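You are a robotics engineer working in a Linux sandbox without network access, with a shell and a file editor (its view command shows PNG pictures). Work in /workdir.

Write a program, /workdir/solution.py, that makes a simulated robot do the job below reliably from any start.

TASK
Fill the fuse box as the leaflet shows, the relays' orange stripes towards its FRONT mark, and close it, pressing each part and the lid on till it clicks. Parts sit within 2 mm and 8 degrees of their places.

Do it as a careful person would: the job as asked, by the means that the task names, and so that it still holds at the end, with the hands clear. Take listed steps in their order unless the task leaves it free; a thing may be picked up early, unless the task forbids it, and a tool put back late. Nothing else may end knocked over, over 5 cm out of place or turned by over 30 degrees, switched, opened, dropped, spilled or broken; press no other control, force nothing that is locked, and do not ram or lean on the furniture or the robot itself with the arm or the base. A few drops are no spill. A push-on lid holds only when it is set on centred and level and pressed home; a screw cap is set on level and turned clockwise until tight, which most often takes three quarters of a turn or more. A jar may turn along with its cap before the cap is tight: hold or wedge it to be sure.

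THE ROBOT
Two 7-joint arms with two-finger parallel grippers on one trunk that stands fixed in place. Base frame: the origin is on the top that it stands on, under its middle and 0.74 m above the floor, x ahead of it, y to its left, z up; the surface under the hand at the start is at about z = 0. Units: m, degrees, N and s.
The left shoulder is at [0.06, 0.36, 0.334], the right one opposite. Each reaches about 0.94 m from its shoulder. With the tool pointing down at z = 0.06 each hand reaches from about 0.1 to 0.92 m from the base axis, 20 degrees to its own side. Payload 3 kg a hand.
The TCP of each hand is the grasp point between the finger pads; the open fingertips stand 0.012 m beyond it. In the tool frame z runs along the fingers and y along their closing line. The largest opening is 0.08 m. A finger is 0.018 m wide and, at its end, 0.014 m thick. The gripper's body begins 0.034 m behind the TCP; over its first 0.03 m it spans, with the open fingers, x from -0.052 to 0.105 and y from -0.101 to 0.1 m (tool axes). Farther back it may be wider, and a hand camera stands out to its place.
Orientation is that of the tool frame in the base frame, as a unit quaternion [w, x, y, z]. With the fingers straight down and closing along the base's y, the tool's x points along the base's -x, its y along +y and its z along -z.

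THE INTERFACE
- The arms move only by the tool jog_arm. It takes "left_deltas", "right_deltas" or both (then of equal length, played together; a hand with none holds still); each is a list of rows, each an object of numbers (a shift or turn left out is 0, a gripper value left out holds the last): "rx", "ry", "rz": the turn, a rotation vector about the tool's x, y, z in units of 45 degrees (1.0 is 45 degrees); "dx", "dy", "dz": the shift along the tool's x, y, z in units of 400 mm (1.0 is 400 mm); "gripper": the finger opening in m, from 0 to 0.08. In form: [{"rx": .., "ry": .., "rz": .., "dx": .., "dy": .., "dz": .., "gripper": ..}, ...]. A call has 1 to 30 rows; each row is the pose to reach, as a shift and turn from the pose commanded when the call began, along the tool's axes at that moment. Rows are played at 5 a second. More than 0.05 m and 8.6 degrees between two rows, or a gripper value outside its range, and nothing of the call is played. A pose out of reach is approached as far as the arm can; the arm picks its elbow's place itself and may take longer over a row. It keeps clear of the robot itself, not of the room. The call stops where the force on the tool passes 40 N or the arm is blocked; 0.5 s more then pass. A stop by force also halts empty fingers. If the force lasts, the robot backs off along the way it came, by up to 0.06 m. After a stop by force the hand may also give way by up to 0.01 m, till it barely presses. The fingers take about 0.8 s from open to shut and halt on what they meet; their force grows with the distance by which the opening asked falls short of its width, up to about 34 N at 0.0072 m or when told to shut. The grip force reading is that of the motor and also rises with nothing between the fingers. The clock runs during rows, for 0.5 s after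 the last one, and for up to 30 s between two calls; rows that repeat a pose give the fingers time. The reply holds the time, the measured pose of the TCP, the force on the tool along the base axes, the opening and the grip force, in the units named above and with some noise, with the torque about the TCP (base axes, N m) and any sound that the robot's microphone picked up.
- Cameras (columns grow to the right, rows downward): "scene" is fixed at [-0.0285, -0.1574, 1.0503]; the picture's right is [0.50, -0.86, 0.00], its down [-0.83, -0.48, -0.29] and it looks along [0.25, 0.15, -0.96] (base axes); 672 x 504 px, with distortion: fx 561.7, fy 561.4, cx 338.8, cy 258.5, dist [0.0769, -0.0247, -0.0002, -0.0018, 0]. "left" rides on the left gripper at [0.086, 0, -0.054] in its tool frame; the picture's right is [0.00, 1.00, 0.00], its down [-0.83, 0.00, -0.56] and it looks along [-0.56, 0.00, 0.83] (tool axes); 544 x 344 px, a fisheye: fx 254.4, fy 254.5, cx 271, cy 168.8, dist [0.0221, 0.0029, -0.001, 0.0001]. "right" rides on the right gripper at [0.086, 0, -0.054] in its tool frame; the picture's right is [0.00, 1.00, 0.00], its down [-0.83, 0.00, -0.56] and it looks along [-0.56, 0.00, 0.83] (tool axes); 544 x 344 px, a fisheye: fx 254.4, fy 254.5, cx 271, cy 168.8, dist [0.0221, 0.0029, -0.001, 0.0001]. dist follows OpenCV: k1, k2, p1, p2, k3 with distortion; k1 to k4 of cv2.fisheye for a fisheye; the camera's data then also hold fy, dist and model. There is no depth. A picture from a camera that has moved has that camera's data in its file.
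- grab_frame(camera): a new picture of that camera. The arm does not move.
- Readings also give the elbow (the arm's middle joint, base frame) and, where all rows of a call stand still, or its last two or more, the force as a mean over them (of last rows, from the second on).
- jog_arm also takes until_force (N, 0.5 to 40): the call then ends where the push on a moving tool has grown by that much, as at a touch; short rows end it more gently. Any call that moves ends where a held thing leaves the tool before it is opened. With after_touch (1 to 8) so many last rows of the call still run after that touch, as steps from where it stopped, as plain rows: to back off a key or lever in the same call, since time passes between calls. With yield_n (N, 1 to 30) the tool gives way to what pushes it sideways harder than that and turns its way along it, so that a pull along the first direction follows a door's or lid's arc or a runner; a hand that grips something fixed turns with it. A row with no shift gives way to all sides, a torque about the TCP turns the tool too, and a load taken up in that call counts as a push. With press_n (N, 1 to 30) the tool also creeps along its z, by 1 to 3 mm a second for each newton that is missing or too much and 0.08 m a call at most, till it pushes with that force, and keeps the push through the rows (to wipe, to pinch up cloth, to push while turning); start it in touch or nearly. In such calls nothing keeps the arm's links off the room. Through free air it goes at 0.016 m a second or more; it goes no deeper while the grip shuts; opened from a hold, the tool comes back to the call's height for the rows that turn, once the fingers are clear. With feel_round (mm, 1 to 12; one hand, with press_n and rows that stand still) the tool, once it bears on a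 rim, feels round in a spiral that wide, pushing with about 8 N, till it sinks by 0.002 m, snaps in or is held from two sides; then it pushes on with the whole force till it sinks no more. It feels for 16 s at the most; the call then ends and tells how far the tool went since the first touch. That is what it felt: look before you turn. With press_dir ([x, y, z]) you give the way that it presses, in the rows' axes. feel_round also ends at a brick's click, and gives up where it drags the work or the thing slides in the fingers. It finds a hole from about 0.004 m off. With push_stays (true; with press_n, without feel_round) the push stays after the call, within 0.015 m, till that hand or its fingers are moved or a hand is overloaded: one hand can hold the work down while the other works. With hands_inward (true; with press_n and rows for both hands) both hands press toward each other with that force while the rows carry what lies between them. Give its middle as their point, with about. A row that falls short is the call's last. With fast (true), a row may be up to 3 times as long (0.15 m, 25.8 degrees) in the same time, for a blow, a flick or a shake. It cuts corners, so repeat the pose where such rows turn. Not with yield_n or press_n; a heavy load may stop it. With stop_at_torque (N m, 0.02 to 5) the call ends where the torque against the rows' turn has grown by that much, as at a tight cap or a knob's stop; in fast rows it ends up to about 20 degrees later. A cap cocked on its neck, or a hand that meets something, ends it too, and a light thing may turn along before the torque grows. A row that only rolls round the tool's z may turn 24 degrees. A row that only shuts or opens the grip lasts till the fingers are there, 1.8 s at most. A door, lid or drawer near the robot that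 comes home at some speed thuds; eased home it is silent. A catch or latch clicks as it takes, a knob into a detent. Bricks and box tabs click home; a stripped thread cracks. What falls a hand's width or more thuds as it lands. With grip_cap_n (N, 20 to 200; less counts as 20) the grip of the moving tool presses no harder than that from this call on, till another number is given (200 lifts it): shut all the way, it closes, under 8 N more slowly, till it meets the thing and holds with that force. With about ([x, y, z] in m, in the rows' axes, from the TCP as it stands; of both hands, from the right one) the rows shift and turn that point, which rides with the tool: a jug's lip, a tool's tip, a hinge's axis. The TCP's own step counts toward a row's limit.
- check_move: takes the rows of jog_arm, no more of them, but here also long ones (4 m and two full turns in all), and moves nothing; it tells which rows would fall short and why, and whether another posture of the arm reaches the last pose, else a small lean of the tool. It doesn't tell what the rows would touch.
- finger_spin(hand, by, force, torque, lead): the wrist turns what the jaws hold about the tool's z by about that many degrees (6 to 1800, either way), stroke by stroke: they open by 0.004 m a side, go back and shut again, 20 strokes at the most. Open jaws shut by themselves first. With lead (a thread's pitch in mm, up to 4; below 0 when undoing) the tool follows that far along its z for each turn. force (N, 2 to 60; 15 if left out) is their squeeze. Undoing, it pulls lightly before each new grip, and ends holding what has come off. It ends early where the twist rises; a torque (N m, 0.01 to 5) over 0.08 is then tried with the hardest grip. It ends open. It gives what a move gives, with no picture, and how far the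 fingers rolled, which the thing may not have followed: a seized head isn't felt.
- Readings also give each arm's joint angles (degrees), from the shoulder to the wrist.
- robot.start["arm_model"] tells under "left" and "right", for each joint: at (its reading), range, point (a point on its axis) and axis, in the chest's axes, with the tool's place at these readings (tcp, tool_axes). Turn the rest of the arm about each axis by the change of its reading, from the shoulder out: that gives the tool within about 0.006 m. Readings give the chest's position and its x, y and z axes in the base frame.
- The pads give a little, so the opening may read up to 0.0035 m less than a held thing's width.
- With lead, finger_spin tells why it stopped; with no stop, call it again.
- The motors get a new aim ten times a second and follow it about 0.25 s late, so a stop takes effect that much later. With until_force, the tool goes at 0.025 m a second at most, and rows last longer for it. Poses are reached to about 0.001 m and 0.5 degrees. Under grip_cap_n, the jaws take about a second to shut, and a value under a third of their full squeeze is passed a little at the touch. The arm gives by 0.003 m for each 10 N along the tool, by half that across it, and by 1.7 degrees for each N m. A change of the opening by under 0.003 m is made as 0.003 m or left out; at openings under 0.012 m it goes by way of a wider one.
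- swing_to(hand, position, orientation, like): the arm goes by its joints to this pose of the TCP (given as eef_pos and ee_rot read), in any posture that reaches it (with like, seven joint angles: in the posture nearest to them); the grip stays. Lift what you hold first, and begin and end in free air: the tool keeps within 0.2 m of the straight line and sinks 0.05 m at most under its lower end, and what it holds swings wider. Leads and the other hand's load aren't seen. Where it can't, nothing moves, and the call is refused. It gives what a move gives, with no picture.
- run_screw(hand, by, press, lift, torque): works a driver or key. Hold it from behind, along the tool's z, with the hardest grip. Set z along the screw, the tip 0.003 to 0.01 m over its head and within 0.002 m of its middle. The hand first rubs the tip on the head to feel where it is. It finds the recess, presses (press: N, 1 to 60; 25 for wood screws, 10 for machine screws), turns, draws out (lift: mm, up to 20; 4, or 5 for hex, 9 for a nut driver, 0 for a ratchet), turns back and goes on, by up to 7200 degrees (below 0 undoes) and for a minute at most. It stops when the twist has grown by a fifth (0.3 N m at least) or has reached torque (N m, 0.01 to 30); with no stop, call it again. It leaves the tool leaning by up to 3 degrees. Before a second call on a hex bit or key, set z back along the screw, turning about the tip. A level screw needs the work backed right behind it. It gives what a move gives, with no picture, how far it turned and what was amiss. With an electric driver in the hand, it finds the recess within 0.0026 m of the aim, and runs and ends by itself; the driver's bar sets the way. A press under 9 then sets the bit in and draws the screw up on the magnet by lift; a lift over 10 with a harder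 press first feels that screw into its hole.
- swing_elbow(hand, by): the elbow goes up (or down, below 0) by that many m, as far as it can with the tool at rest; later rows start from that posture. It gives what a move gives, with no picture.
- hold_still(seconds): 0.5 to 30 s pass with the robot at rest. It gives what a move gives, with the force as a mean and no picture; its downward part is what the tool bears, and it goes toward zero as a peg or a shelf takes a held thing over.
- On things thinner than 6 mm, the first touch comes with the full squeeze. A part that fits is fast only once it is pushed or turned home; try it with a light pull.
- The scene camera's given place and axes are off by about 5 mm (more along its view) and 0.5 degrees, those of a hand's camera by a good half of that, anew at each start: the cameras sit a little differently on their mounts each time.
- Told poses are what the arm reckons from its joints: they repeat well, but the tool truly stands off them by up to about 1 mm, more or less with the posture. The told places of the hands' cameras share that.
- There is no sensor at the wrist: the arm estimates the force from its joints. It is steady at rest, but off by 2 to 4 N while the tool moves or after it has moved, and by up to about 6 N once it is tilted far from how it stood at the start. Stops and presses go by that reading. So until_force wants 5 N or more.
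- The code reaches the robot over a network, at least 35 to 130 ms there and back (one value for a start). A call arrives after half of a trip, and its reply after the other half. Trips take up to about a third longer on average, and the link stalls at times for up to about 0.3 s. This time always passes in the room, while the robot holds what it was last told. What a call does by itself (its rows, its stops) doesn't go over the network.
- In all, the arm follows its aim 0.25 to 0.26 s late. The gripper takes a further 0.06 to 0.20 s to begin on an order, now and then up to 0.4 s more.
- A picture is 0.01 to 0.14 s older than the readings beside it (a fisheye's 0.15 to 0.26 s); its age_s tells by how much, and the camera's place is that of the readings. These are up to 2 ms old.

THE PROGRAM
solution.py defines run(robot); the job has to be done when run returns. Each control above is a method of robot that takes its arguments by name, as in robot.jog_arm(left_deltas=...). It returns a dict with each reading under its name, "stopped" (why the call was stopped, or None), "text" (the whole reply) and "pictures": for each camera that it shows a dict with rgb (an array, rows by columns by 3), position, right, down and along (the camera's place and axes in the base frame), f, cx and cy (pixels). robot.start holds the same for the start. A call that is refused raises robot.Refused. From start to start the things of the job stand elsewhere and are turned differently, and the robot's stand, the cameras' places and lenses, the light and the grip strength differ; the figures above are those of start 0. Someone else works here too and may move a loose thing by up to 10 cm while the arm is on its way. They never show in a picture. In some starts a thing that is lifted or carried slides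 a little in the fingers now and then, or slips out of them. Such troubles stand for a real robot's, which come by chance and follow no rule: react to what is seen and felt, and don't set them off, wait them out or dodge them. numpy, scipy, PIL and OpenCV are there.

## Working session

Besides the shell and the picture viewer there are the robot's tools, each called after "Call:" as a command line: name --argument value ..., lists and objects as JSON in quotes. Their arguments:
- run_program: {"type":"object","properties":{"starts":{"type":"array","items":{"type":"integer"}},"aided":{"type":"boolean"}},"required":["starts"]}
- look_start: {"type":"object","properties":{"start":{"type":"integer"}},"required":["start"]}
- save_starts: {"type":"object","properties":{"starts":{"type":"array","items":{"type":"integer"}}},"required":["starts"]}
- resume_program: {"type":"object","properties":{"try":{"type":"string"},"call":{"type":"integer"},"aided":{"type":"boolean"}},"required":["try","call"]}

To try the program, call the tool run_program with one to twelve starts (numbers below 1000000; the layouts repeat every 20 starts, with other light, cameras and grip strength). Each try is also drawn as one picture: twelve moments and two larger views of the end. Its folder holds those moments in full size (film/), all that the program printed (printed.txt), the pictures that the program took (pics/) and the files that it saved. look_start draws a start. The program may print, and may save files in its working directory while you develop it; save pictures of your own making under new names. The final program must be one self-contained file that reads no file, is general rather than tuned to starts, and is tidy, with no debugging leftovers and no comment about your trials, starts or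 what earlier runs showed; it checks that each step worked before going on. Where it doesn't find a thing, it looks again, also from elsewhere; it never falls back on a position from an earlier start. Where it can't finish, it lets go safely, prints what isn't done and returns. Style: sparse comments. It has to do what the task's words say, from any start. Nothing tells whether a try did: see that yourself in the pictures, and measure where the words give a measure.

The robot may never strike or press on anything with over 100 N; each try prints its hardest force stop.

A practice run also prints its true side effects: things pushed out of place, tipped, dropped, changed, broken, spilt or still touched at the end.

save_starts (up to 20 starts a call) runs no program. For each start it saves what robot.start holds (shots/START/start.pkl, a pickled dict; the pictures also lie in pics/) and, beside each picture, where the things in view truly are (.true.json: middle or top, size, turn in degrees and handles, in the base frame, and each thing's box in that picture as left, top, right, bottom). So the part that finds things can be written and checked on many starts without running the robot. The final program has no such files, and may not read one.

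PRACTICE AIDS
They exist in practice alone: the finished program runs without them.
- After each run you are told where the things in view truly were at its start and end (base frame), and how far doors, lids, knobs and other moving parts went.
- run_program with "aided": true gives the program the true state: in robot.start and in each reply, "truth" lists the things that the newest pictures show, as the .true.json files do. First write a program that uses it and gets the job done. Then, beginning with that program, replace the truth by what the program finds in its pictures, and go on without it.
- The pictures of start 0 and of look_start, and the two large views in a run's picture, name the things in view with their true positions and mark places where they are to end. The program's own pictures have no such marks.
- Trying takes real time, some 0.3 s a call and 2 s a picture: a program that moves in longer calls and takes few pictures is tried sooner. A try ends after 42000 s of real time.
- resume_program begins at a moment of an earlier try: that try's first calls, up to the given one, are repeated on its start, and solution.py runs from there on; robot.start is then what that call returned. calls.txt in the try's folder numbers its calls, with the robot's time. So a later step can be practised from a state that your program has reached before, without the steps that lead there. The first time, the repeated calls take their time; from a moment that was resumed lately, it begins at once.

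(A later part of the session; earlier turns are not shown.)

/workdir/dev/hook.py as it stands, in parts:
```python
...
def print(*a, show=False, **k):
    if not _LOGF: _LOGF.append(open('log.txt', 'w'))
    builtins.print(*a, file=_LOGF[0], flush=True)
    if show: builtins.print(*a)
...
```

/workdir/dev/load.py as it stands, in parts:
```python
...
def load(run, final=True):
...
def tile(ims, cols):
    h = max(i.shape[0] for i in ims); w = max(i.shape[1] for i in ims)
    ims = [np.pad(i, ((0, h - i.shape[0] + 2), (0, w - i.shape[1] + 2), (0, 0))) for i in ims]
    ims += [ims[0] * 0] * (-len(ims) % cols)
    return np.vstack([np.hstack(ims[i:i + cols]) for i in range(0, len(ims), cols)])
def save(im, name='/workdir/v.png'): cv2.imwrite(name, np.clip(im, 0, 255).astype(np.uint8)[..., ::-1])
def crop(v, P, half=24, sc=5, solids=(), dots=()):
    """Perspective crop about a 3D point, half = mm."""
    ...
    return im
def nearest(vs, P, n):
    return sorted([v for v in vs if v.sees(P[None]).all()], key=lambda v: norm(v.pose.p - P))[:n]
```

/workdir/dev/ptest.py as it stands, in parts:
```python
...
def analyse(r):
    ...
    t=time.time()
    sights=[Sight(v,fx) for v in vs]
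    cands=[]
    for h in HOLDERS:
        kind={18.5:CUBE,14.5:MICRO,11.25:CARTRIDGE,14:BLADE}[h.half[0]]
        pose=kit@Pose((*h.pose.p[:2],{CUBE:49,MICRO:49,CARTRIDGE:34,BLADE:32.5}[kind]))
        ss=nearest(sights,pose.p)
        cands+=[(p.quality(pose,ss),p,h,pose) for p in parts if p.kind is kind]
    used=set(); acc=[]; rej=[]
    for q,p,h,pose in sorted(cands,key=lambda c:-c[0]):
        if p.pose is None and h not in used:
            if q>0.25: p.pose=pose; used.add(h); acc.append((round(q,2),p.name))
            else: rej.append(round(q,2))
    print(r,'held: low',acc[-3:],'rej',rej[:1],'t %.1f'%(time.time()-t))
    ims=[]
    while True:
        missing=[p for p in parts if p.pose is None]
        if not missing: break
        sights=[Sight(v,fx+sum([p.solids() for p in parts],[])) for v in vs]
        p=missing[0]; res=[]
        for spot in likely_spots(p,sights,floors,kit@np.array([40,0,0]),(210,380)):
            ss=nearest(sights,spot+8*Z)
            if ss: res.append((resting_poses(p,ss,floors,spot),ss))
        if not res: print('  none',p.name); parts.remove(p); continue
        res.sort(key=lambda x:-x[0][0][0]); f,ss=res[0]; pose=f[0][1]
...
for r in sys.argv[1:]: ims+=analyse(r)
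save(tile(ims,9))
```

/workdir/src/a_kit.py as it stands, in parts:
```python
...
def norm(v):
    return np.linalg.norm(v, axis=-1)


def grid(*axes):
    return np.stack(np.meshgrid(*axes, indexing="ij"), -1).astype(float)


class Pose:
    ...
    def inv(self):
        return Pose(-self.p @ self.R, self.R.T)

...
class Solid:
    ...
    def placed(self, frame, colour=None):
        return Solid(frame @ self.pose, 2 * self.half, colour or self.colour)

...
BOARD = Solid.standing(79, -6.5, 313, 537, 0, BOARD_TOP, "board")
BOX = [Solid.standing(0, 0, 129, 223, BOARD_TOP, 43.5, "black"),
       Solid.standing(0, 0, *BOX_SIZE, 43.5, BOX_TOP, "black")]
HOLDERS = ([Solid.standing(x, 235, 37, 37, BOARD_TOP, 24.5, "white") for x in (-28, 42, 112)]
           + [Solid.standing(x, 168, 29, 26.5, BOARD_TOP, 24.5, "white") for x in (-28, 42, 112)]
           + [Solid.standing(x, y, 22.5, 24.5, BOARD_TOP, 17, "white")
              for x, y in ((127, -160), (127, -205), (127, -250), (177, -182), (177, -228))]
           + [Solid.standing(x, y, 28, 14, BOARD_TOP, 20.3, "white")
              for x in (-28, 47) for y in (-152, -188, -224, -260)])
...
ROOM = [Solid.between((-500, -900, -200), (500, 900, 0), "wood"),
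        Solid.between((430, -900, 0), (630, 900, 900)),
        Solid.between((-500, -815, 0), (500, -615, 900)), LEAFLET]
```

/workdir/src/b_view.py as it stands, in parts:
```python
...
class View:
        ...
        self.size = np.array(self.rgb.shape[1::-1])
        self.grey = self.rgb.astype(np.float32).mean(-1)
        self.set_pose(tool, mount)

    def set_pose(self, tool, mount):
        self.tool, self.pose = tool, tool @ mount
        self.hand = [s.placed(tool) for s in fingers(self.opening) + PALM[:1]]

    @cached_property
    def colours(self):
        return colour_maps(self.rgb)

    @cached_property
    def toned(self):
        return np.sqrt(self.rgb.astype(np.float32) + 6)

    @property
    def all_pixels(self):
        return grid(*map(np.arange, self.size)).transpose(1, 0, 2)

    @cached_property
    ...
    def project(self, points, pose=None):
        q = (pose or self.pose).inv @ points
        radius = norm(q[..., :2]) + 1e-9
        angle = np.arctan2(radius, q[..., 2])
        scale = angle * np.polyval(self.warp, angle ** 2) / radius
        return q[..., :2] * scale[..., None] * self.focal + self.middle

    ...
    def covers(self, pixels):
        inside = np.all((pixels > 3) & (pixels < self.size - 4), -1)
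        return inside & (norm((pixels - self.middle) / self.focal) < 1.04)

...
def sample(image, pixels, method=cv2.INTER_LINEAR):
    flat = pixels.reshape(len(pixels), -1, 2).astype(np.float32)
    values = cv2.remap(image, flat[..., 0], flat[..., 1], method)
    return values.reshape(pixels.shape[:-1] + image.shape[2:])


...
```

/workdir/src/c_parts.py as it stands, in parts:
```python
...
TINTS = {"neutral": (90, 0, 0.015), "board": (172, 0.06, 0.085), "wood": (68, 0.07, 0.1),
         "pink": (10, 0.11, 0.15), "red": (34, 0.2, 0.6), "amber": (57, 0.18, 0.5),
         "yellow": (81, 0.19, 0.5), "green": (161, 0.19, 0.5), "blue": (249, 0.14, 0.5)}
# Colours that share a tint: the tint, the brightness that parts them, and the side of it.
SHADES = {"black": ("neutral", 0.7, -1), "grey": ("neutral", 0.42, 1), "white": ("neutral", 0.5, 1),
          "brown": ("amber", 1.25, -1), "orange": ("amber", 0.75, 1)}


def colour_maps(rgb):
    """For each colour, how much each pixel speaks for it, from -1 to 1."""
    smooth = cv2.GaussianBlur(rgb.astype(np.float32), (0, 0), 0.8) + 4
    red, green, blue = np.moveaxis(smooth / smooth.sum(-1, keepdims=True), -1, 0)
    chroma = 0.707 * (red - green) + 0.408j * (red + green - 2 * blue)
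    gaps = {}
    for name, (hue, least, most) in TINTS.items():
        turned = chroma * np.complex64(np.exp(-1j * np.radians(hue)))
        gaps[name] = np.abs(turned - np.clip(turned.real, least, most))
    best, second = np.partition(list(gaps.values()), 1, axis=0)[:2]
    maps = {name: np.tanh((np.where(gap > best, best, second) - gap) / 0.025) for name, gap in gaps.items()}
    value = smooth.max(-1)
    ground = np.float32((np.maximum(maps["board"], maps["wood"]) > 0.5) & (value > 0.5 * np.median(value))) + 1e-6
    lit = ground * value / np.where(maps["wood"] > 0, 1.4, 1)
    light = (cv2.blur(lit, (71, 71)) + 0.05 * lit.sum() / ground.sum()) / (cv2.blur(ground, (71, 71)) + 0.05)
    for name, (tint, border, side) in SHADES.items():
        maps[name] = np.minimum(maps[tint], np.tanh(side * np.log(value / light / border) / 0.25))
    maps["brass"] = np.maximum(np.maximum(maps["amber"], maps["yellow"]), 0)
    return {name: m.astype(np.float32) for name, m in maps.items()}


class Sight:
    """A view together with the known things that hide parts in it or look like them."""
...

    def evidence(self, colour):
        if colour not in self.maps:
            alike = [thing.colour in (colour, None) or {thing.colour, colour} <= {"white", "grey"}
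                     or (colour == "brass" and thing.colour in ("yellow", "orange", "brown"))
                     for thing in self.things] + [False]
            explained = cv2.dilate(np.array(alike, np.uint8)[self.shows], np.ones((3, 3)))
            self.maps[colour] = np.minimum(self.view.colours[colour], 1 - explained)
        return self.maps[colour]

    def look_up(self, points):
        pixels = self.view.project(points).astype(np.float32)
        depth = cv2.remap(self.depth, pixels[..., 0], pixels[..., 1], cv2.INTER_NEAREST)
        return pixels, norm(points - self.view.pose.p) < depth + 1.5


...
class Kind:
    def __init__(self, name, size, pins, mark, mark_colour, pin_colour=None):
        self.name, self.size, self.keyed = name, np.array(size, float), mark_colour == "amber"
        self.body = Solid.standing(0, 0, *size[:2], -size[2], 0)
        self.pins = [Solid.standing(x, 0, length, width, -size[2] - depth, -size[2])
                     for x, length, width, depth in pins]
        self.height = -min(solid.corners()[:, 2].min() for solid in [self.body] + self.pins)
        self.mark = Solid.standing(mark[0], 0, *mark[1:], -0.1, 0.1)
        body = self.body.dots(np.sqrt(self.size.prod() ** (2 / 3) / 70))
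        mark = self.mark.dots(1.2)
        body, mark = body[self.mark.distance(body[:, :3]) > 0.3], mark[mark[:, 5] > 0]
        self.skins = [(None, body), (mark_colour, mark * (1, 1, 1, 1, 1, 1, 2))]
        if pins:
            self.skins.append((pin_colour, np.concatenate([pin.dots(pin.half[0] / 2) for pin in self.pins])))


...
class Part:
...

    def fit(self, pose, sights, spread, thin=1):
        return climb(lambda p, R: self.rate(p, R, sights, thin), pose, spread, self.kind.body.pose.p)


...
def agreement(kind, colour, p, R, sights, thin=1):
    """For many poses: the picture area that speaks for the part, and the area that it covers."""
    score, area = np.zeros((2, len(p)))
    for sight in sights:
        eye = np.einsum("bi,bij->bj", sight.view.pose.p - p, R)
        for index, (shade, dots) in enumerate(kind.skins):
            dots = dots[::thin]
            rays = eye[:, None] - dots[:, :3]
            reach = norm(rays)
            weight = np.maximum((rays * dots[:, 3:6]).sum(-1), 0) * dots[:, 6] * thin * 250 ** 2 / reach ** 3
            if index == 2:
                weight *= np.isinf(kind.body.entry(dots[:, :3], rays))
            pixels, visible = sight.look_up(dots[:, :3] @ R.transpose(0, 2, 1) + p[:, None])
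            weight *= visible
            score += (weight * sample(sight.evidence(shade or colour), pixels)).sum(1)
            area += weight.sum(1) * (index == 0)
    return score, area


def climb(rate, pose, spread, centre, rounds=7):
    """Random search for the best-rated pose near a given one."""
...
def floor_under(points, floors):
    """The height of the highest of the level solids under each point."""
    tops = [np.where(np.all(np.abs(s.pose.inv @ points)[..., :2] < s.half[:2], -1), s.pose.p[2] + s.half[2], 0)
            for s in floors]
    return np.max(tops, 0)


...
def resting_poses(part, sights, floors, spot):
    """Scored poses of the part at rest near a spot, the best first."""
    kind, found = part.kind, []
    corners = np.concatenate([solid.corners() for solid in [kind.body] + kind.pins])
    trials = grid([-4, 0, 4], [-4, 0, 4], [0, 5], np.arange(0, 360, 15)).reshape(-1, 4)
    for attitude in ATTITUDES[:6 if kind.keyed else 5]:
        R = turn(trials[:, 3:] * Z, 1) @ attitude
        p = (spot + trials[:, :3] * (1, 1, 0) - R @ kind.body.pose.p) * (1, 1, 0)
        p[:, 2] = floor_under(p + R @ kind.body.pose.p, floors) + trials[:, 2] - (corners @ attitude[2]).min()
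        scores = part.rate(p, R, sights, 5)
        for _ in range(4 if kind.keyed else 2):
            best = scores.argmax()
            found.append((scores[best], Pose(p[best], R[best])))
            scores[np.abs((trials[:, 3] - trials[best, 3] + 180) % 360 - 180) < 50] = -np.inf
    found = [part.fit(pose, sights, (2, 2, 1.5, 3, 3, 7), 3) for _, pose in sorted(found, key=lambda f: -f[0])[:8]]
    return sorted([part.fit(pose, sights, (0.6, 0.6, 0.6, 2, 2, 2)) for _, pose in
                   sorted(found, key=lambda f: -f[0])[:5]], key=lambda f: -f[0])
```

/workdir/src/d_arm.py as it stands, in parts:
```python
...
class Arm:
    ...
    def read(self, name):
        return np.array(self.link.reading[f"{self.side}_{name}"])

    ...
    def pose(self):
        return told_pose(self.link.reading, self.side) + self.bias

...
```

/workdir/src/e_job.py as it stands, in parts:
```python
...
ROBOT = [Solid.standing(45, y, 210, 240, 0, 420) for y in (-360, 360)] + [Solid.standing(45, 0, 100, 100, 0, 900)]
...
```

```bash
cd /workdir && sed -i 's/^def nearest(vs/def closest(vs/' dev/load.py && python dev/ptest.py 013_start100 013_start101 013_start103 013_start108 013_start109 014_start115 014_start117
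```

```text
013_start100 held: low [(np.float64(0.38), 'yellow blade fuse'), (np.float64(0.33), 'red blade fuse'), (np.float64(0.27), 'white micro relay')] rej [np.float64(0.22)] t 2.9
   grey cube relay n 3 5 q 0.41 [-16.4 -89.5  66. ] [-16.7 -89.4  64.9] z [-0.13 -0.02 -0.99] x [ 0.99  0.03 -0.13] [(2517, 0), (2513, 113), (2471, 72), (2427, 147), (2334, 105)] [2121, 1076] t 9.3
   green cartridge fuse n 2 6 q 0.81 [ 158.3 -203.    18.5] [ 158.3 -202.5   17.5] z [-0.29  0.96 -0.05] x [ 0.02 -0.04 -1.  ] [(3399, 0), (3289, 176), (3252, 90), (3250, 89), (3153, 154)] [18] t 15.0
   red cartridge fuse n 1 6 q 0.84 [ 140.  -224.3   17.7] [ 140.3 -224.    17.4] z [-0.89 -0.45 -0.08] x [ 0.06  0.05 -1.  ] [(3423, 0), (3309, 94), (3296, 85), (3186, 178), (3039, 166)] [] t 19.3
   green blade fuse n 1 6 q 0.23 [  51.2 -152.5   18.4] [  52.2 -152.2   21.6] z [-0.98 -0.01  0.21] x [-0.21 -0.03 -0.98] [(284, 0), (221, 75), (217, 174), (211, 165), (0, 166)] [] t 24.0
  none brown blade fuse
   blue blade fuse n 1 6 q 1.04 [  71.3 -236.5   14.8] [  71.7 -236.6   14.3] z [ 0.69 -0.72  0.09] x [0.72 0.69 0.02] [(2945, 0), (2944, 179), (2099, 158), (1864, 39), (1740, 67)] [] t 31.9
013_start101 held: low [(np.float64(0.48), 'black cube relay'), (np.float64(0.47), 'red blade fuse'), (np.float64(0.3), 'black cube relay')] rej [np.float64(0.24)] t 2.9
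   grey cube relay n 3 3 q 0.38 [  9.7 -74.1  69. ] [  9.8 -74.4  69.4] z [ 0.01 -0.02 -1.  ] x [ 0.9  -0.44  0.01] [(1891, 0), (1814, 65), (1760, 107), (1739, 161), (1587, 93)] [1441, 1107] t 10.8
   white micro relay n 3 6 q 0.74 [ 13.1 108.8  16.1] [ 12.8 108.7  16.6] z [-1. -0.  0.] x [-0.   1.  -0.1] [(1699, 0), (1698, 89), (1669, 92), (1663, 175), (1566, 177)] [1626, 299] t 19.9
   blue micro relay n 1 4 q 0.89 [131.1 194.9  20.5] [131.9 194.9  19.2] z [-0.77  0.63 -0.01] x [0.63 0.77 0.03] [(3902, 0), (3873, 174), (3847, 177), (3633, 83), (3632, 174)] [] t 23.9
   yellow blade fuse n 1 6 q 0.89 [  -1.2 -152.    15.2] [  -1.5 -151.8   14.7] z [ 0.82  0.57 -0.04] x [-0.57  0.82  0.01] [(2102, 0), (2100, 179), (1304, 178), (1103, 169), (974, 179)] [] t 29.3
   green blade fuse n 1 6 q 0.97 [  58.  -126.2   15.3] [  57.9 -126.    14.2] z [ 0.96 -0.27  0.03] x [-0.26 -0.96 -0.04] [(2553, 0), (2547, 177), (1621, 163), (1595, 178), (1510, 67)] [] t 34.8
   brown blade fuse n 1 6 q 0.00 [ -28.2 -183.9    7.4] [ -28.2 -183.9    7.4] z [-0.07 -0.99  0.1 ] x [ 1.   -0.07 -0.  ] [(0, 0), (0, 176), (0, 179), (0, 176), (-8, 130)] [] t 39.9
013_start103 held: low [(np.float64(0.34), 'black cube relay'), (np.float64(0.33), 'green blade fuse'), (np.float64(0.26), 'grey cube relay')] rej [np.float64(0.18)] t 2.9
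   black cube relay n 1 4 q 0.16 [-32.4 236.3  27.9] [-32.5 236.7  27.7] z [ 0.98  0.2  -0.04] x [0.04 0.   1.  ] [(1280, 0), (1170, 167), (1098, 112), (808, 172), (593, 106)] [] t 7.1
   blue micro relay n 2 4 q 0.98 [ 20.6 196.4  19.6] [ 20.2 195.8  18.4] z [0.75 0.67 0.02] x [ 0.67 -0.75 -0.02] [(5614, 0), (5504, 177), (5201, 178), (5161, 96), (5137, 179)] [4143] t 12.4
   white micro relay n 3 5 q 0.25 [-20.2 -85.6  49.7] [-19.7 -85.5  50.7] z [ 0.4   0.92 -0.01] x [-0.91  0.39 -0.13] [(628, 0), (597, 174), (520, 167), (516, 107), (472, 90)] [599, 369] t 19.7
   blue micro relay n 1 4 q 0.93 [125.1 198.   20.3] [125.3 198.3  18.4] z [ 0.89 -0.46  0.02] x [-0.47 -0.89  0.02] [(4143, 0), (4122, 179), (3795, 176), (3780, 90), (3774, 171)] [] t 23.7
   yellow blade fuse n 2 6 q 0.97 [ -31.5 -134.3   14.8] [ -31.7 -134.8   13.8] z [ 0.99  0.16 -0.01] x [ 0.16 -0.99 -0.04] [(1905, 0), (1900, 177), (1234, 178), (1223, 178), (1002, 85)] [136] t 30.7
   brown blade fuse n 1 6 q 0.05 [ -23.6 -188.4   15.1] [ -22.7 -188.    14.3] z [-0.99  0.16  0.01] x [-0.02 -0.07 -1.  ] [(50, 0), (0, 130), (0, 117), (0, 111), (-29, 148)] [] t 35.5
013_start108 held: low [(np.float64(0.42), 'black cube relay'), (np.float64(0.39), 'red blade fuse'), (np.float64(0.28), 'grey cube relay')] rej [np.float64(0.2)] t 2.8
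   white micro relay n 3 6 q 0.68 [ 13.2 109.6  16.5] [ 13.1 109.7  16. ] z [-1.   -0.02 -0.06] x [ 0.02 -1.   -0.01] [(1642, 0), (1640, 179), (1619, 92), (1568, 174), (1545, 163)] [1634, 891] t 11.5
   blue blade fuse n 2 6 q 1.03 [ -17.1 -242.6   15. ] [ -17.2 -242.7   13.8] z [-0.99  0.15 -0.  ] x [0.15 0.99 0.  ] [(2390, 0), (2388, 179), (1701, 159), (1693, 178), (1244, 177)] [1726] t 19.2
   green blade fuse n 1 6 q 0.24 [  47.  -151.8   19.8] [  46.3 -152.    22.3] z [-0.02 -0.02  1.  ] x [1.   0.01 0.02] [(403, 0), (400, 175), (393, 179), (335, 86), (12, 178)] [] t 24.3
   brown blade fuse n 1 6 q 0.12 [ -24.  -187.3   15.3] [ -24.  -187.8   14.8] z [-0.99  0.14  0.02] x [-0.04 -0.11 -0.99] [(114, 0), (87, 176), (0, 127), (0, 108), (0, 122)] [] t 29.4
   blue blade fuse n 1 6 q 0.92 [  54.7 -227.    24.5] [  54.6 -226.9   24.2] z [-0.05  0.01  1.  ] x [ 0.79 -0.61  0.04] [(1726, 0), (1718, 179), (1360, 179), (1346, 179), (1225, 76)] [] t 34.6
013_start109 held: low [(np.float64(0.39), 'red blade fuse'), (np.float64(0.38), 'green cartridge fuse'), (np.float64(0.27), 'white micro relay')] rej [np.float64(0.25)] t 3.0
   grey cube relay n 3 3 q 0.38 [ -3.9 -85.7  69.1] [ -4.  -85.8  69. ] z [-0.67  0.73 -0.12] x [-0.04  0.12  0.99] [(2029, 0), (1846, 165), (1818, 98), (1714, 171), (1710, 77)] [1846, 1243] t 10.3
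   orange blade fuse n 1 6 q 0.84 [  75.4 -284.5    0.9] [  75.4 -284.6    0.9] z [-0.    0.02  1.  ] x [ 1.   -0.06  0.  ] [(1247, 0), (1242, 178), (843, 179), (840, 178), (643, 93)] [] t 15.4
   green blade fuse n 1 6 q 0.27 [  51.3 -153.1   18.5] [  51.8 -153.1   21.7] z [-0.98 -0.09  0.15] x [-0.14 -0.1  -0.99] [(343, 0), (293, 81), (288, 175), (270, 164), (-123, 177)] [] t 20.3
   brown blade fuse n 1 6 q 0.16 [  74.7 -274.3    3.4] [  75.7 -274.7    1.7] z [-0.02 -0.98  0.22] x [ 1.   -0.03 -0.06] [(191, 0), (189, 176), (157, 178), (139, 85), (134, 86)] [] t 25.4
014_start115 held: low [(np.float64(0.52), 'black cube relay'), (np.float64(0.49), 'yellow blade fuse'), (np.float64(0.33), 'red blade fuse')] rej [np.float64(0.12)] t 2.9
   grey cube relay n 3 5 q 0.42 [-14.5 -86.2  71.1] [-14.7 -86.3  70.9] z [ 0.15  0.02 -0.99] x [ 0.34 -0.94  0.03] [(2532, 0), (2483, 159), (2450, 80), (2412, 132), (2317, 176)] [2321, 1242] t 9.8
   white micro relay n 3 6 q 0.55 [ 255.8 -226.5   30.3] [ 254.9 -226.9   31.4] z [-0.13 -0.15 -0.98] x [-0.84  0.54  0.03] [(2189, 0), (2163, 176), (2145, 177), (2144, 103), (2011, 112)] [991, 878] t 18.0
   green blade fuse n 1 6 q 0.23 [  46.5 -151.6   18.6] [  46.1 -151.4   18.1] z [ 0.09 -0.11  0.99] x [ 1.    0.01 -0.09] [(351, 0), (346, 175), (334, 179), (235, 90), (-39, 173)] [] t 22.7
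   brown blade fuse n 1 6 q 0.29 [ -42.4 -171.    13.8] [ -42.4 -170.8   13.8] z [-0.98  0.19 -0.03] x [-0.19 -0.98 -0.02] [(596, 0), (590, 176), (335, 40), (222, 100), (68, 174)] [] t 27.6
   blue blade fuse n 1 6 q 0.98 [  72.1 -222.2   14.7] [  72.1 -222.    13.9] z [0.87 0.5  0.04] x [-0.5   0.87  0.01] [(2815, 0), (2803, 179), (1780, 153), (1757, 178), (1720, 67)] [] t 32.5
014_start117 held: low [(np.float64(0.29), 'green cartridge fuse'), (np.float64(0.27), 'grey cube relay'), (np.float64(0.26), 'white micro relay')] rej [np.float64(0.2)] t 2.6
   black cube relay n 1 4 q 0.16 [ 56.6 220.4  30.4] [ 57.8 220.8  30.8] z [-0.09 -0.05  0.99] x [-0.7  -0.71 -0.1 ] [(1606, 0), (-191, 111), (-313, 162), (-674, 112), (-941, 96)] [] t 6.5
   pink cartridge fuse n 1 6 q 0.86 [ 105.7 -175.7   17.3] [ 105.5 -175.4   17.1] z [ 0.2  -0.98 -0.  ] x [-0.01 -0.   -1.  ] [(3692, 0), (3574, 92), (3552, 87), (3526, 179), (3379, 169)] [] t 10.5
   yellow cartridge fuse n 1 6 q 0.53 [ 175.4 -228.9   22.8] [ 175.  -228.9   21.8] z [0.01 0.01 1.  ] x [ 1.    0.01 -0.01] [(1294, 0), (1213, 177), (994, 176), (721, 177), (688, 91)] [] t 14.3
   green blade fuse n 1 6 q 0.28 [  50.8 -152.4   18.9] [  51.4 -152.5   21. ] z [-0.99  0.    0.15] x [-0.15 -0.03 -0.99] [(347, 0), (296, 176), (289, 78), (276, 160), (-79, 174)] [] t 18.9
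  none brown blade fuse
   blue blade fuse n 1 6 q 1.07 [  72.  -219.8   14.6] [  71.9 -219.5   14.2] z [-0.19  0.98  0.01] x [ 0.98  0.19 -0.01] [(3120, 0), (3118, 178), (2071, 179), (2060, 154), (1655, 78)] [] t 25.9
```

View /workdir/v.png

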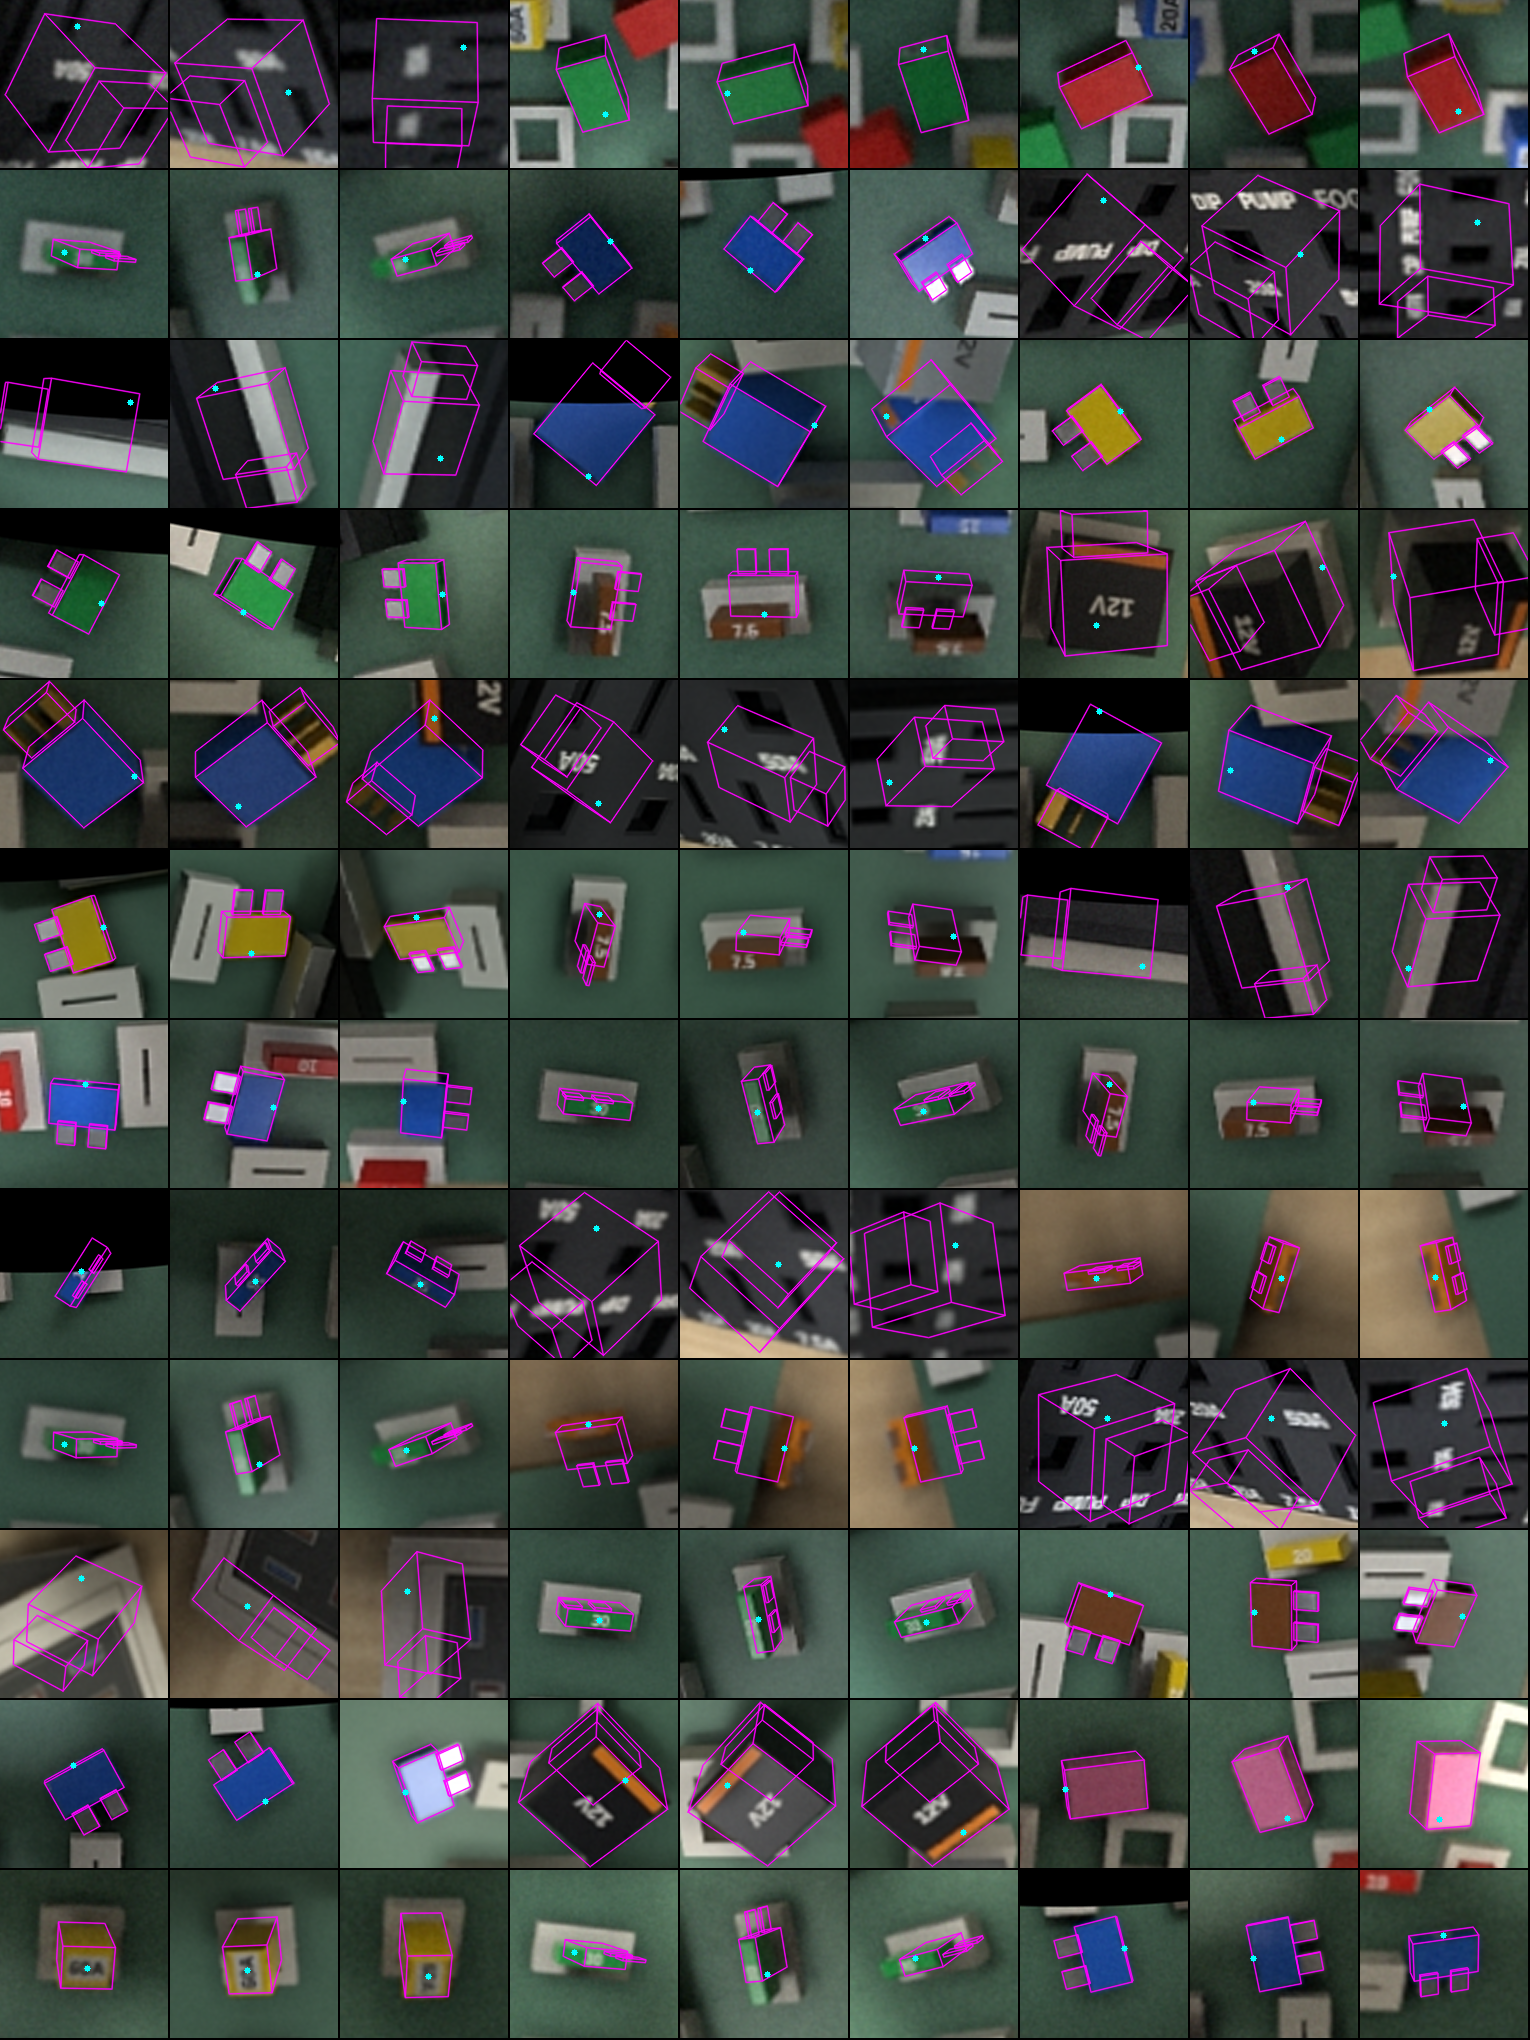

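```bash
cd /workdir && cat > t.py <<'E'
exec(open('dev/load.py').read())
runs=[os.path.basename(d) for d in sorted(glob.glob('runs/01[34]_*'))]
out={}
for r in runs:
    L,vs=load(r)
    if 'kit' not in L: continue
    kit=Pose(*L['kit'])
    for n,x,y in(('brown',-28,-188),('green',47,-152),('orange',47,-260),('red',-28,-260)):
      for v in closest(vs[L['first']:],kit@np.array([x,y,30.]),6):
        e=kit.inv@v.pose.p-(x,y,30)
        if abs(e[1])/norm(e)>.35:
            P=grid(x+np.linspace(-6,6,5),[y+2.5*np.sign(e[1])],[25,27]).reshape(-1,3)
            C=np.median(sample(cv2.GaussianBlur(v.rgb.astype(np.float32),(0,0),.8),v.project(kit@P)[None])[0],0)
            P=grid(x+np.array([-24,24]),y+np.array([-12,12]),[12]).reshape(-1,3)
            B=np.median(sample(cv2.GaussianBlur(v.rgb.astype(np.float32),(0,0),.8),v.project(kit@P)[None])[0],0)
            out.setdefault(n,[]).append(np.r_[C,B.max()])
for n,C in out.items():
    C=np.array(C);B=C[:,3];C=C[:,:3]; f=(C+4)/(C+4).sum(1,keepdims=True); u=np.c_[(f[:,0]-f[:,1])*.707,(f[:,0]+f[:,1]-2*f[:,2])*.408]
    k=norm(u)>.09
    print(n,k.mean(),np.median(C,0),np.percentile(np.degrees(np.arctan2(u[k,1],u[k,0]))%360,(5,25,50,75,95)),np.percentile(norm(u[k]),(5,25,50,75,95)),np.percentile((C.max(1)/B)[k],(5,25,50,75,95)))
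E
python t.py
```

```text
brown 0.6923076923076923 [60.04 51.04 38.04] [52.28 55.02 57.61 58.7  61.24] [0.1  0.12 0.14 0.18 0.21] [0.25 0.3  0.44 0.87 1.02]
green 0.8867924528301887 [13.51 40.95 18.22] [148.83 156.16 158.61 160.85 164.  ] [0.15 0.21 0.26 0.3  0.34] [0.35 0.39 0.43 0.47 0.54]
orange 0.8888888888888888 [109.18  63.19  14.15] [58.32 58.98 59.78 60.45 63.09] [0.32 0.34 0.35 0.36 0.38] [1.19 1.31 1.52 1.72 1.91]
red 0.9444444444444444 [130.79  32.87  26.15] [32.26 32.65 33.   33.46 34.14] [0.38 0.39 0.43 0.44 0.46] [1.03 1.12 1.22 1.29 1.42]
```

```bash
cd /workdir && python - <<'E'
s=open('src/c_parts.py').read()
s=s.replace('''"amber": (57, 0.18, 0.5),
         "yellow": (81, 0.19, 0.5), "green": (161, 0.19, 0.5)''','''"amber": (57, 0.16, 0.5),
         "yellow": (81, 0.19, 0.5), "green": (160, 0.18, 0.5)''')
s=s.replace('def colour_maps(rgb):','def colour_maps(rgb, on_board):')
s=s.replace('''    best, second = np.partition''','''    gaps["wood"][on_board] = 1
    best, second = np.partition''')
s=s.replace('''"brown": ("amber", 1.25, -1), "orange": ("amber", 0.75, 1)''','''"brown": ("amber", 1.3, -1), "orange": ("amber", 0.8, 1)''')
old=s[s.index("    def evidence(self, colour):"):s.index("    def look_up(self")]
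new='''        on_board = self.showing(lambda colour: colour in ("board", "white", "black"))
        self.colours = colour_maps(view.rgb, cv2.erode(on_board, np.ones((5, 5))) > 0)

    def showing(self, test):
        return np.array([test(thing.colour) for thing in self.things] + [False], np.uint8)[self.shows]

    def evidence(self, colour):
        """Where a known thing explains the colour, it says nothing for a part."""
        if colour not in self.maps:
            alike = self.showing(lambda other: other is None or family(other) == family(colour))
            self.maps[colour] = np.minimum(self.colours[colour], 1 - cv2.dilate(alike, np.ones((3, 3))))
        return self.maps[colour]

'''
s=s.replace("] = 0\n\n"+old,"] = 0\n"+new)
s=s.replace('''def colour_maps(''','''def family(colour):
    return SHADES[colour][0] if colour in SHADES else colour.replace("brass", "amber")


def colour_maps(''')
s=s.replace('''            score += (weight * sample(sight.evidence(shade or colour), pixels)).sum(1)
            area += weight.sum(1) * (index == 0)''','''            evidence = weight * sample(sight.evidence(shade or colour), pixels)
            score += evidence.sum(1)
            area += np.abs(evidence).sum(1)''')
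s=s.replace("the picture area that speaks for the part, and the area that it covers.","the picture area for the part less that against it, and their sum.")
s=s.replace('''    def fit(self, pose, sights, spread, thin=1):
        return climb(lambda p, R: self.rate(p, R, sights, thin), pose, spread, self.kind.body.pose.p)
''','''    def fit(self, pose, sights, floors, spread, thin=1):
        def rate(p, R):
            corners = self.kind.corners @ R.transpose(0, 2, 1) + p[:, None]
            sunk = floor_under(corners.mean(1), floors) - corners[..., 2].min(1)
            return self.rate(p, R, sights, thin) - 40 * np.maximum(sunk, 0) ** 2

        return climb(rate, pose, spread, self.kind.body.pose.p)
''')
s=s.replace('''        self.height = -min(solid.corners()[:, 2].min() for solid in [self.body] + self.pins)
''','''        self.corners = np.concatenate([solid.corners() for solid in [self.body] + self.pins])
        self.height = -self.corners[:, 2].min()
''')
s=s.replace('''    corners = np.concatenate([solid.corners() for solid in [kind.body] + kind.pins])
    trials''','''    trials''').replace("(corners @ attitude[2])","(kind.corners @ attitude[2])")
s=s.replace("part.fit(pose, sights, (","part.fit(pose, sights, floors, (")
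open('src/c_parts.py','w').write(s)
s=open('src/b_view.py').read()
s=s.replace('''    @cached_property
    def colours(self):
        return colour_maps(self.rgb)

''','')
open('src/b_view.py','w').write(s)
s=open('dev/ptest.py').read()
s=s.replace("acc.append((round(q,2),p.name))","acc.append('%.2f %s'%(q,p.name[:9]))").replace("rej.append(round(q,2))","rej.append('%.2f %s'%(q,p.name[:9]))")
s=s.replace("    ims=[]\n    while True:","    ims=[]\n    while os.environ.get('FULL'):")
s=s.replace("    used=set();","    print('   amber',['%.2f'%q for q,p,h,_ in cands if p.colour in('orange','brown') and (h is HOLDERS[12] or h is HOLDERS[18])],'cube',['%.2f'%q for q,p,h,_ in cands if h in HOLDERS[:3] and p in parts[:2]])\n    used=set();")
s=s.replace("save(tile(ims,9))","if ims: save(tile(ims,9))")
open('dev/ptest.py','w').write(s)
E
python dev/ptest.py $(cd runs; ls -d 013_start10[013456789] 014_start10* 014_start11[1-8] 012_start19)
```

```text
   amber ['-0.44', '0.01', '0.82', '-0.39'] cube ['0.22', '-0.43', '0.04', '-0.40', '-0.67', '0.73']
012_start19 held: low ['0.55 red cartr', '0.44 red blade', '0.34 green car'] rej ['0.22 black cub'] t 2.9
   amber ['-0.65', '-0.25', '0.80', '-0.14'] cube ['0.25', '-0.47', '0.27', '-0.51', '-0.71', '0.66']
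013_start100 held: low ['0.31 red blade', '0.27 black cub', '0.25 black cub'] rej ['0.09 green bla'] t 2.9
   amber ['-0.45', '0.13', '0.80', '-0.26'] cube ['0.15', '-0.43', '0.05', '-0.22', '-0.68', '0.70']
013_start101 held: low ['0.46 red cartr', '0.45 red blade', '0.28 green car'] rej ['0.15 black cub'] t 2.9
   amber ['-0.44', '0.17', '0.84', '-0.21'] cube ['0.22', '-0.50', '0.37', '-0.52', '-0.65', '0.77']
013_start103 held: low ['0.37 red blade', '0.37 black cub', '0.35 green bla'] rej ['0.22 black cub'] t 3.0
   amber ['-0.45', '0.04', '0.81', '-0.49'] cube ['0.15', '-0.38', '-0.05', '-0.41', '-0.60', '0.57']
013_start104 held: low ['0.52 red cartr', '0.48 red blade', '0.38 red blade'] rej ['0.18 green bla'] t 2.9
   amber ['-0.46', '0.06', '0.82', '-0.35'] cube ['0.31', '-0.41', '0.37', '-0.46', '-0.69', '0.66']
013_start105 held: low ['0.37 black cub', '0.32 green car', '0.31 black cub'] rej ['0.20 green bla'] t 2.9
   amber ['-0.69', '-0.09', '0.74', '0.34'] cube ['-0.00', '-0.48', '0.09', '-0.60', '-0.61', '0.60']
013_start106 held: low ['0.37 red blade', '0.34 red blade', '0.29 green bla'] rej ['0.23 green car'] t 2.9
   amber ['-0.50', '0.09', '0.82', '-0.03'] cube ['0.10', '-0.26', '0.19', '-0.30', '-0.69', '0.64']
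013_start107 held: low ['0.53 red blade', '0.40 green bla', '0.37 red blade'] rej ['0.19 black cub'] t 2.8
   amber ['-0.36', '0.15', '0.78', '-0.33'] cube ['0.26', '-0.49', '0.26', '-0.28', '-0.68', '0.76']
013_start108 held: low ['0.28 green car', '0.26 black cub', '0.26 black cub'] rej ['0.18 green bla'] t 2.9
   amber ['-0.52', '-0.01', '-0.93', '-0.93'] cube ['0.31', '-0.50', '0.22', '-0.30', '-0.69', '0.69']
013_start109 held: low ['0.40 red cartr', '0.37 red blade', '0.31 black cub'] rej ['0.22 black cub'] t 2.8
   amber ['-0.04', '0.17', '0.79', '-0.51'] cube ['-0.60', '-0.85', '0.24', '-0.67', '-0.67', '0.64']
014_start102 held: low ['0.41 red blade', '0.37 blue cart', '0.29 red cartr'] rej ['0.24 black cub'] t 1.8
   amber ['-0.92', '-0.92', '0.70', '0.08'] cube ['0.06', '-0.46', '0.07', '-0.60', '-0.62', '0.67']
014_start111 held: low ['0.53 red cartr', '0.34 red blade', '0.31 red blade'] rej ['0.25 green bla'] t 2.8
   amber ['-0.51', '-0.02', '0.69', '-0.06'] cube ['0.10', '-0.53', '0.17', '-0.62', '-0.64', '0.66']
014_start112 held: low ['0.36 yellow ca', '0.35 blue cart', '0.33 red blade'] rej ['0.24 red cartr'] t 2.8
   amber ['-0.11', '0.26', '0.85', '-0.17'] cube ['0.23', '-0.53', '0.33', '-0.47', '-0.68', '0.67']
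014_start113 held: low ['0.40 green car', '0.33 black cub', '0.26 brown bla'] rej ['0.23 black cub'] t 2.9
   amber ['-0.49', '0.08', '0.75', '-0.40'] cube ['0.00', '-0.41', '-0.07', '-0.41', '-0.67', '0.58']
014_start114 held: low ['0.36 red cartr', '0.34 red blade', '0.29 green bla'] rej ['0.21 green car'] t 2.8
   amber ['-0.91', '-0.91', '0.79', '-0.29'] cube ['0.24', '-0.44', '0.37', '-0.49', '-0.91', '-0.79']
014_start115 held: low ['0.37 black cub', '0.32 red blade', '0.26 green car'] rej ['0.24 black cub'] t 2.8
   amber ['-0.39', '0.24', '0.82', '-0.12'] cube ['0.27', '-0.38', '0.35', '-0.52', '-0.66', '0.74']
014_start116 held: low ['0.35 black cub', '0.33 green car', '0.27 black cub'] rej ['0.24 brown bla'] t 2.9
   amber ['-0.36', '0.09', '0.75', '-0.70'] cube ['0.27', '-0.31', '-0.83', '-0.85', '-0.67', '0.77']
014_start117 held: low ['0.33 red blade', '0.32 blue cart', '0.27 black cub'] rej ['0.23 red cartr'] t 2.9
   amber ['-0.46', '0.07', '-0.92', '-0.90'] cube ['0.13', '-0.36', '0.21', '-0.53', '-0.69', '0.64']
014_start118 held: low ['0.37 red blade', '0.32 green bla', '0.29 green car'] rej ['0.21 black cub'] t 2.9
```

```bash
cd /workdir && cat > t.py <<'E'
exec(open('dev/load.py').read())
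ims=[]
for r,p,c,k in (('013_start106',(-28,235,49),'black',CUBE),('013_start100',(47,-152,32.5),'green',BLADE),('013_start100',(-28,-188,32.5),'brown',BLADE),('014_start112',(127,-205,34),'red',CARTRIDGE)):
    L,vs=load(r); kit=Pose(*L['kit']); P=kit@Pose(p); fx=[s.placed(kit) for s in [BOARD]+BOX+HOLDERS+ROOM]+ROBOT
    for v in closest(vs[L['first']:],P.p,4):
        s=Sight(v,fx); e=s.evidence(c); h=26 if k is CUBE else 16
        ims.append(crop(v,P@k.body.pose.p,h,95/h)*1.6)
        rgb=v.rgb; v.rgb=np.dstack([128-127*e,128+127*e,128+0*e]).astype(np.uint8); ims.append(crop(v,P@k.body.pose.p,h,95/h,[k.body.placed(P)])); v.rgb=rgb
save(tile(ims,8))
E
python t.py
```

```text
(no output)
```

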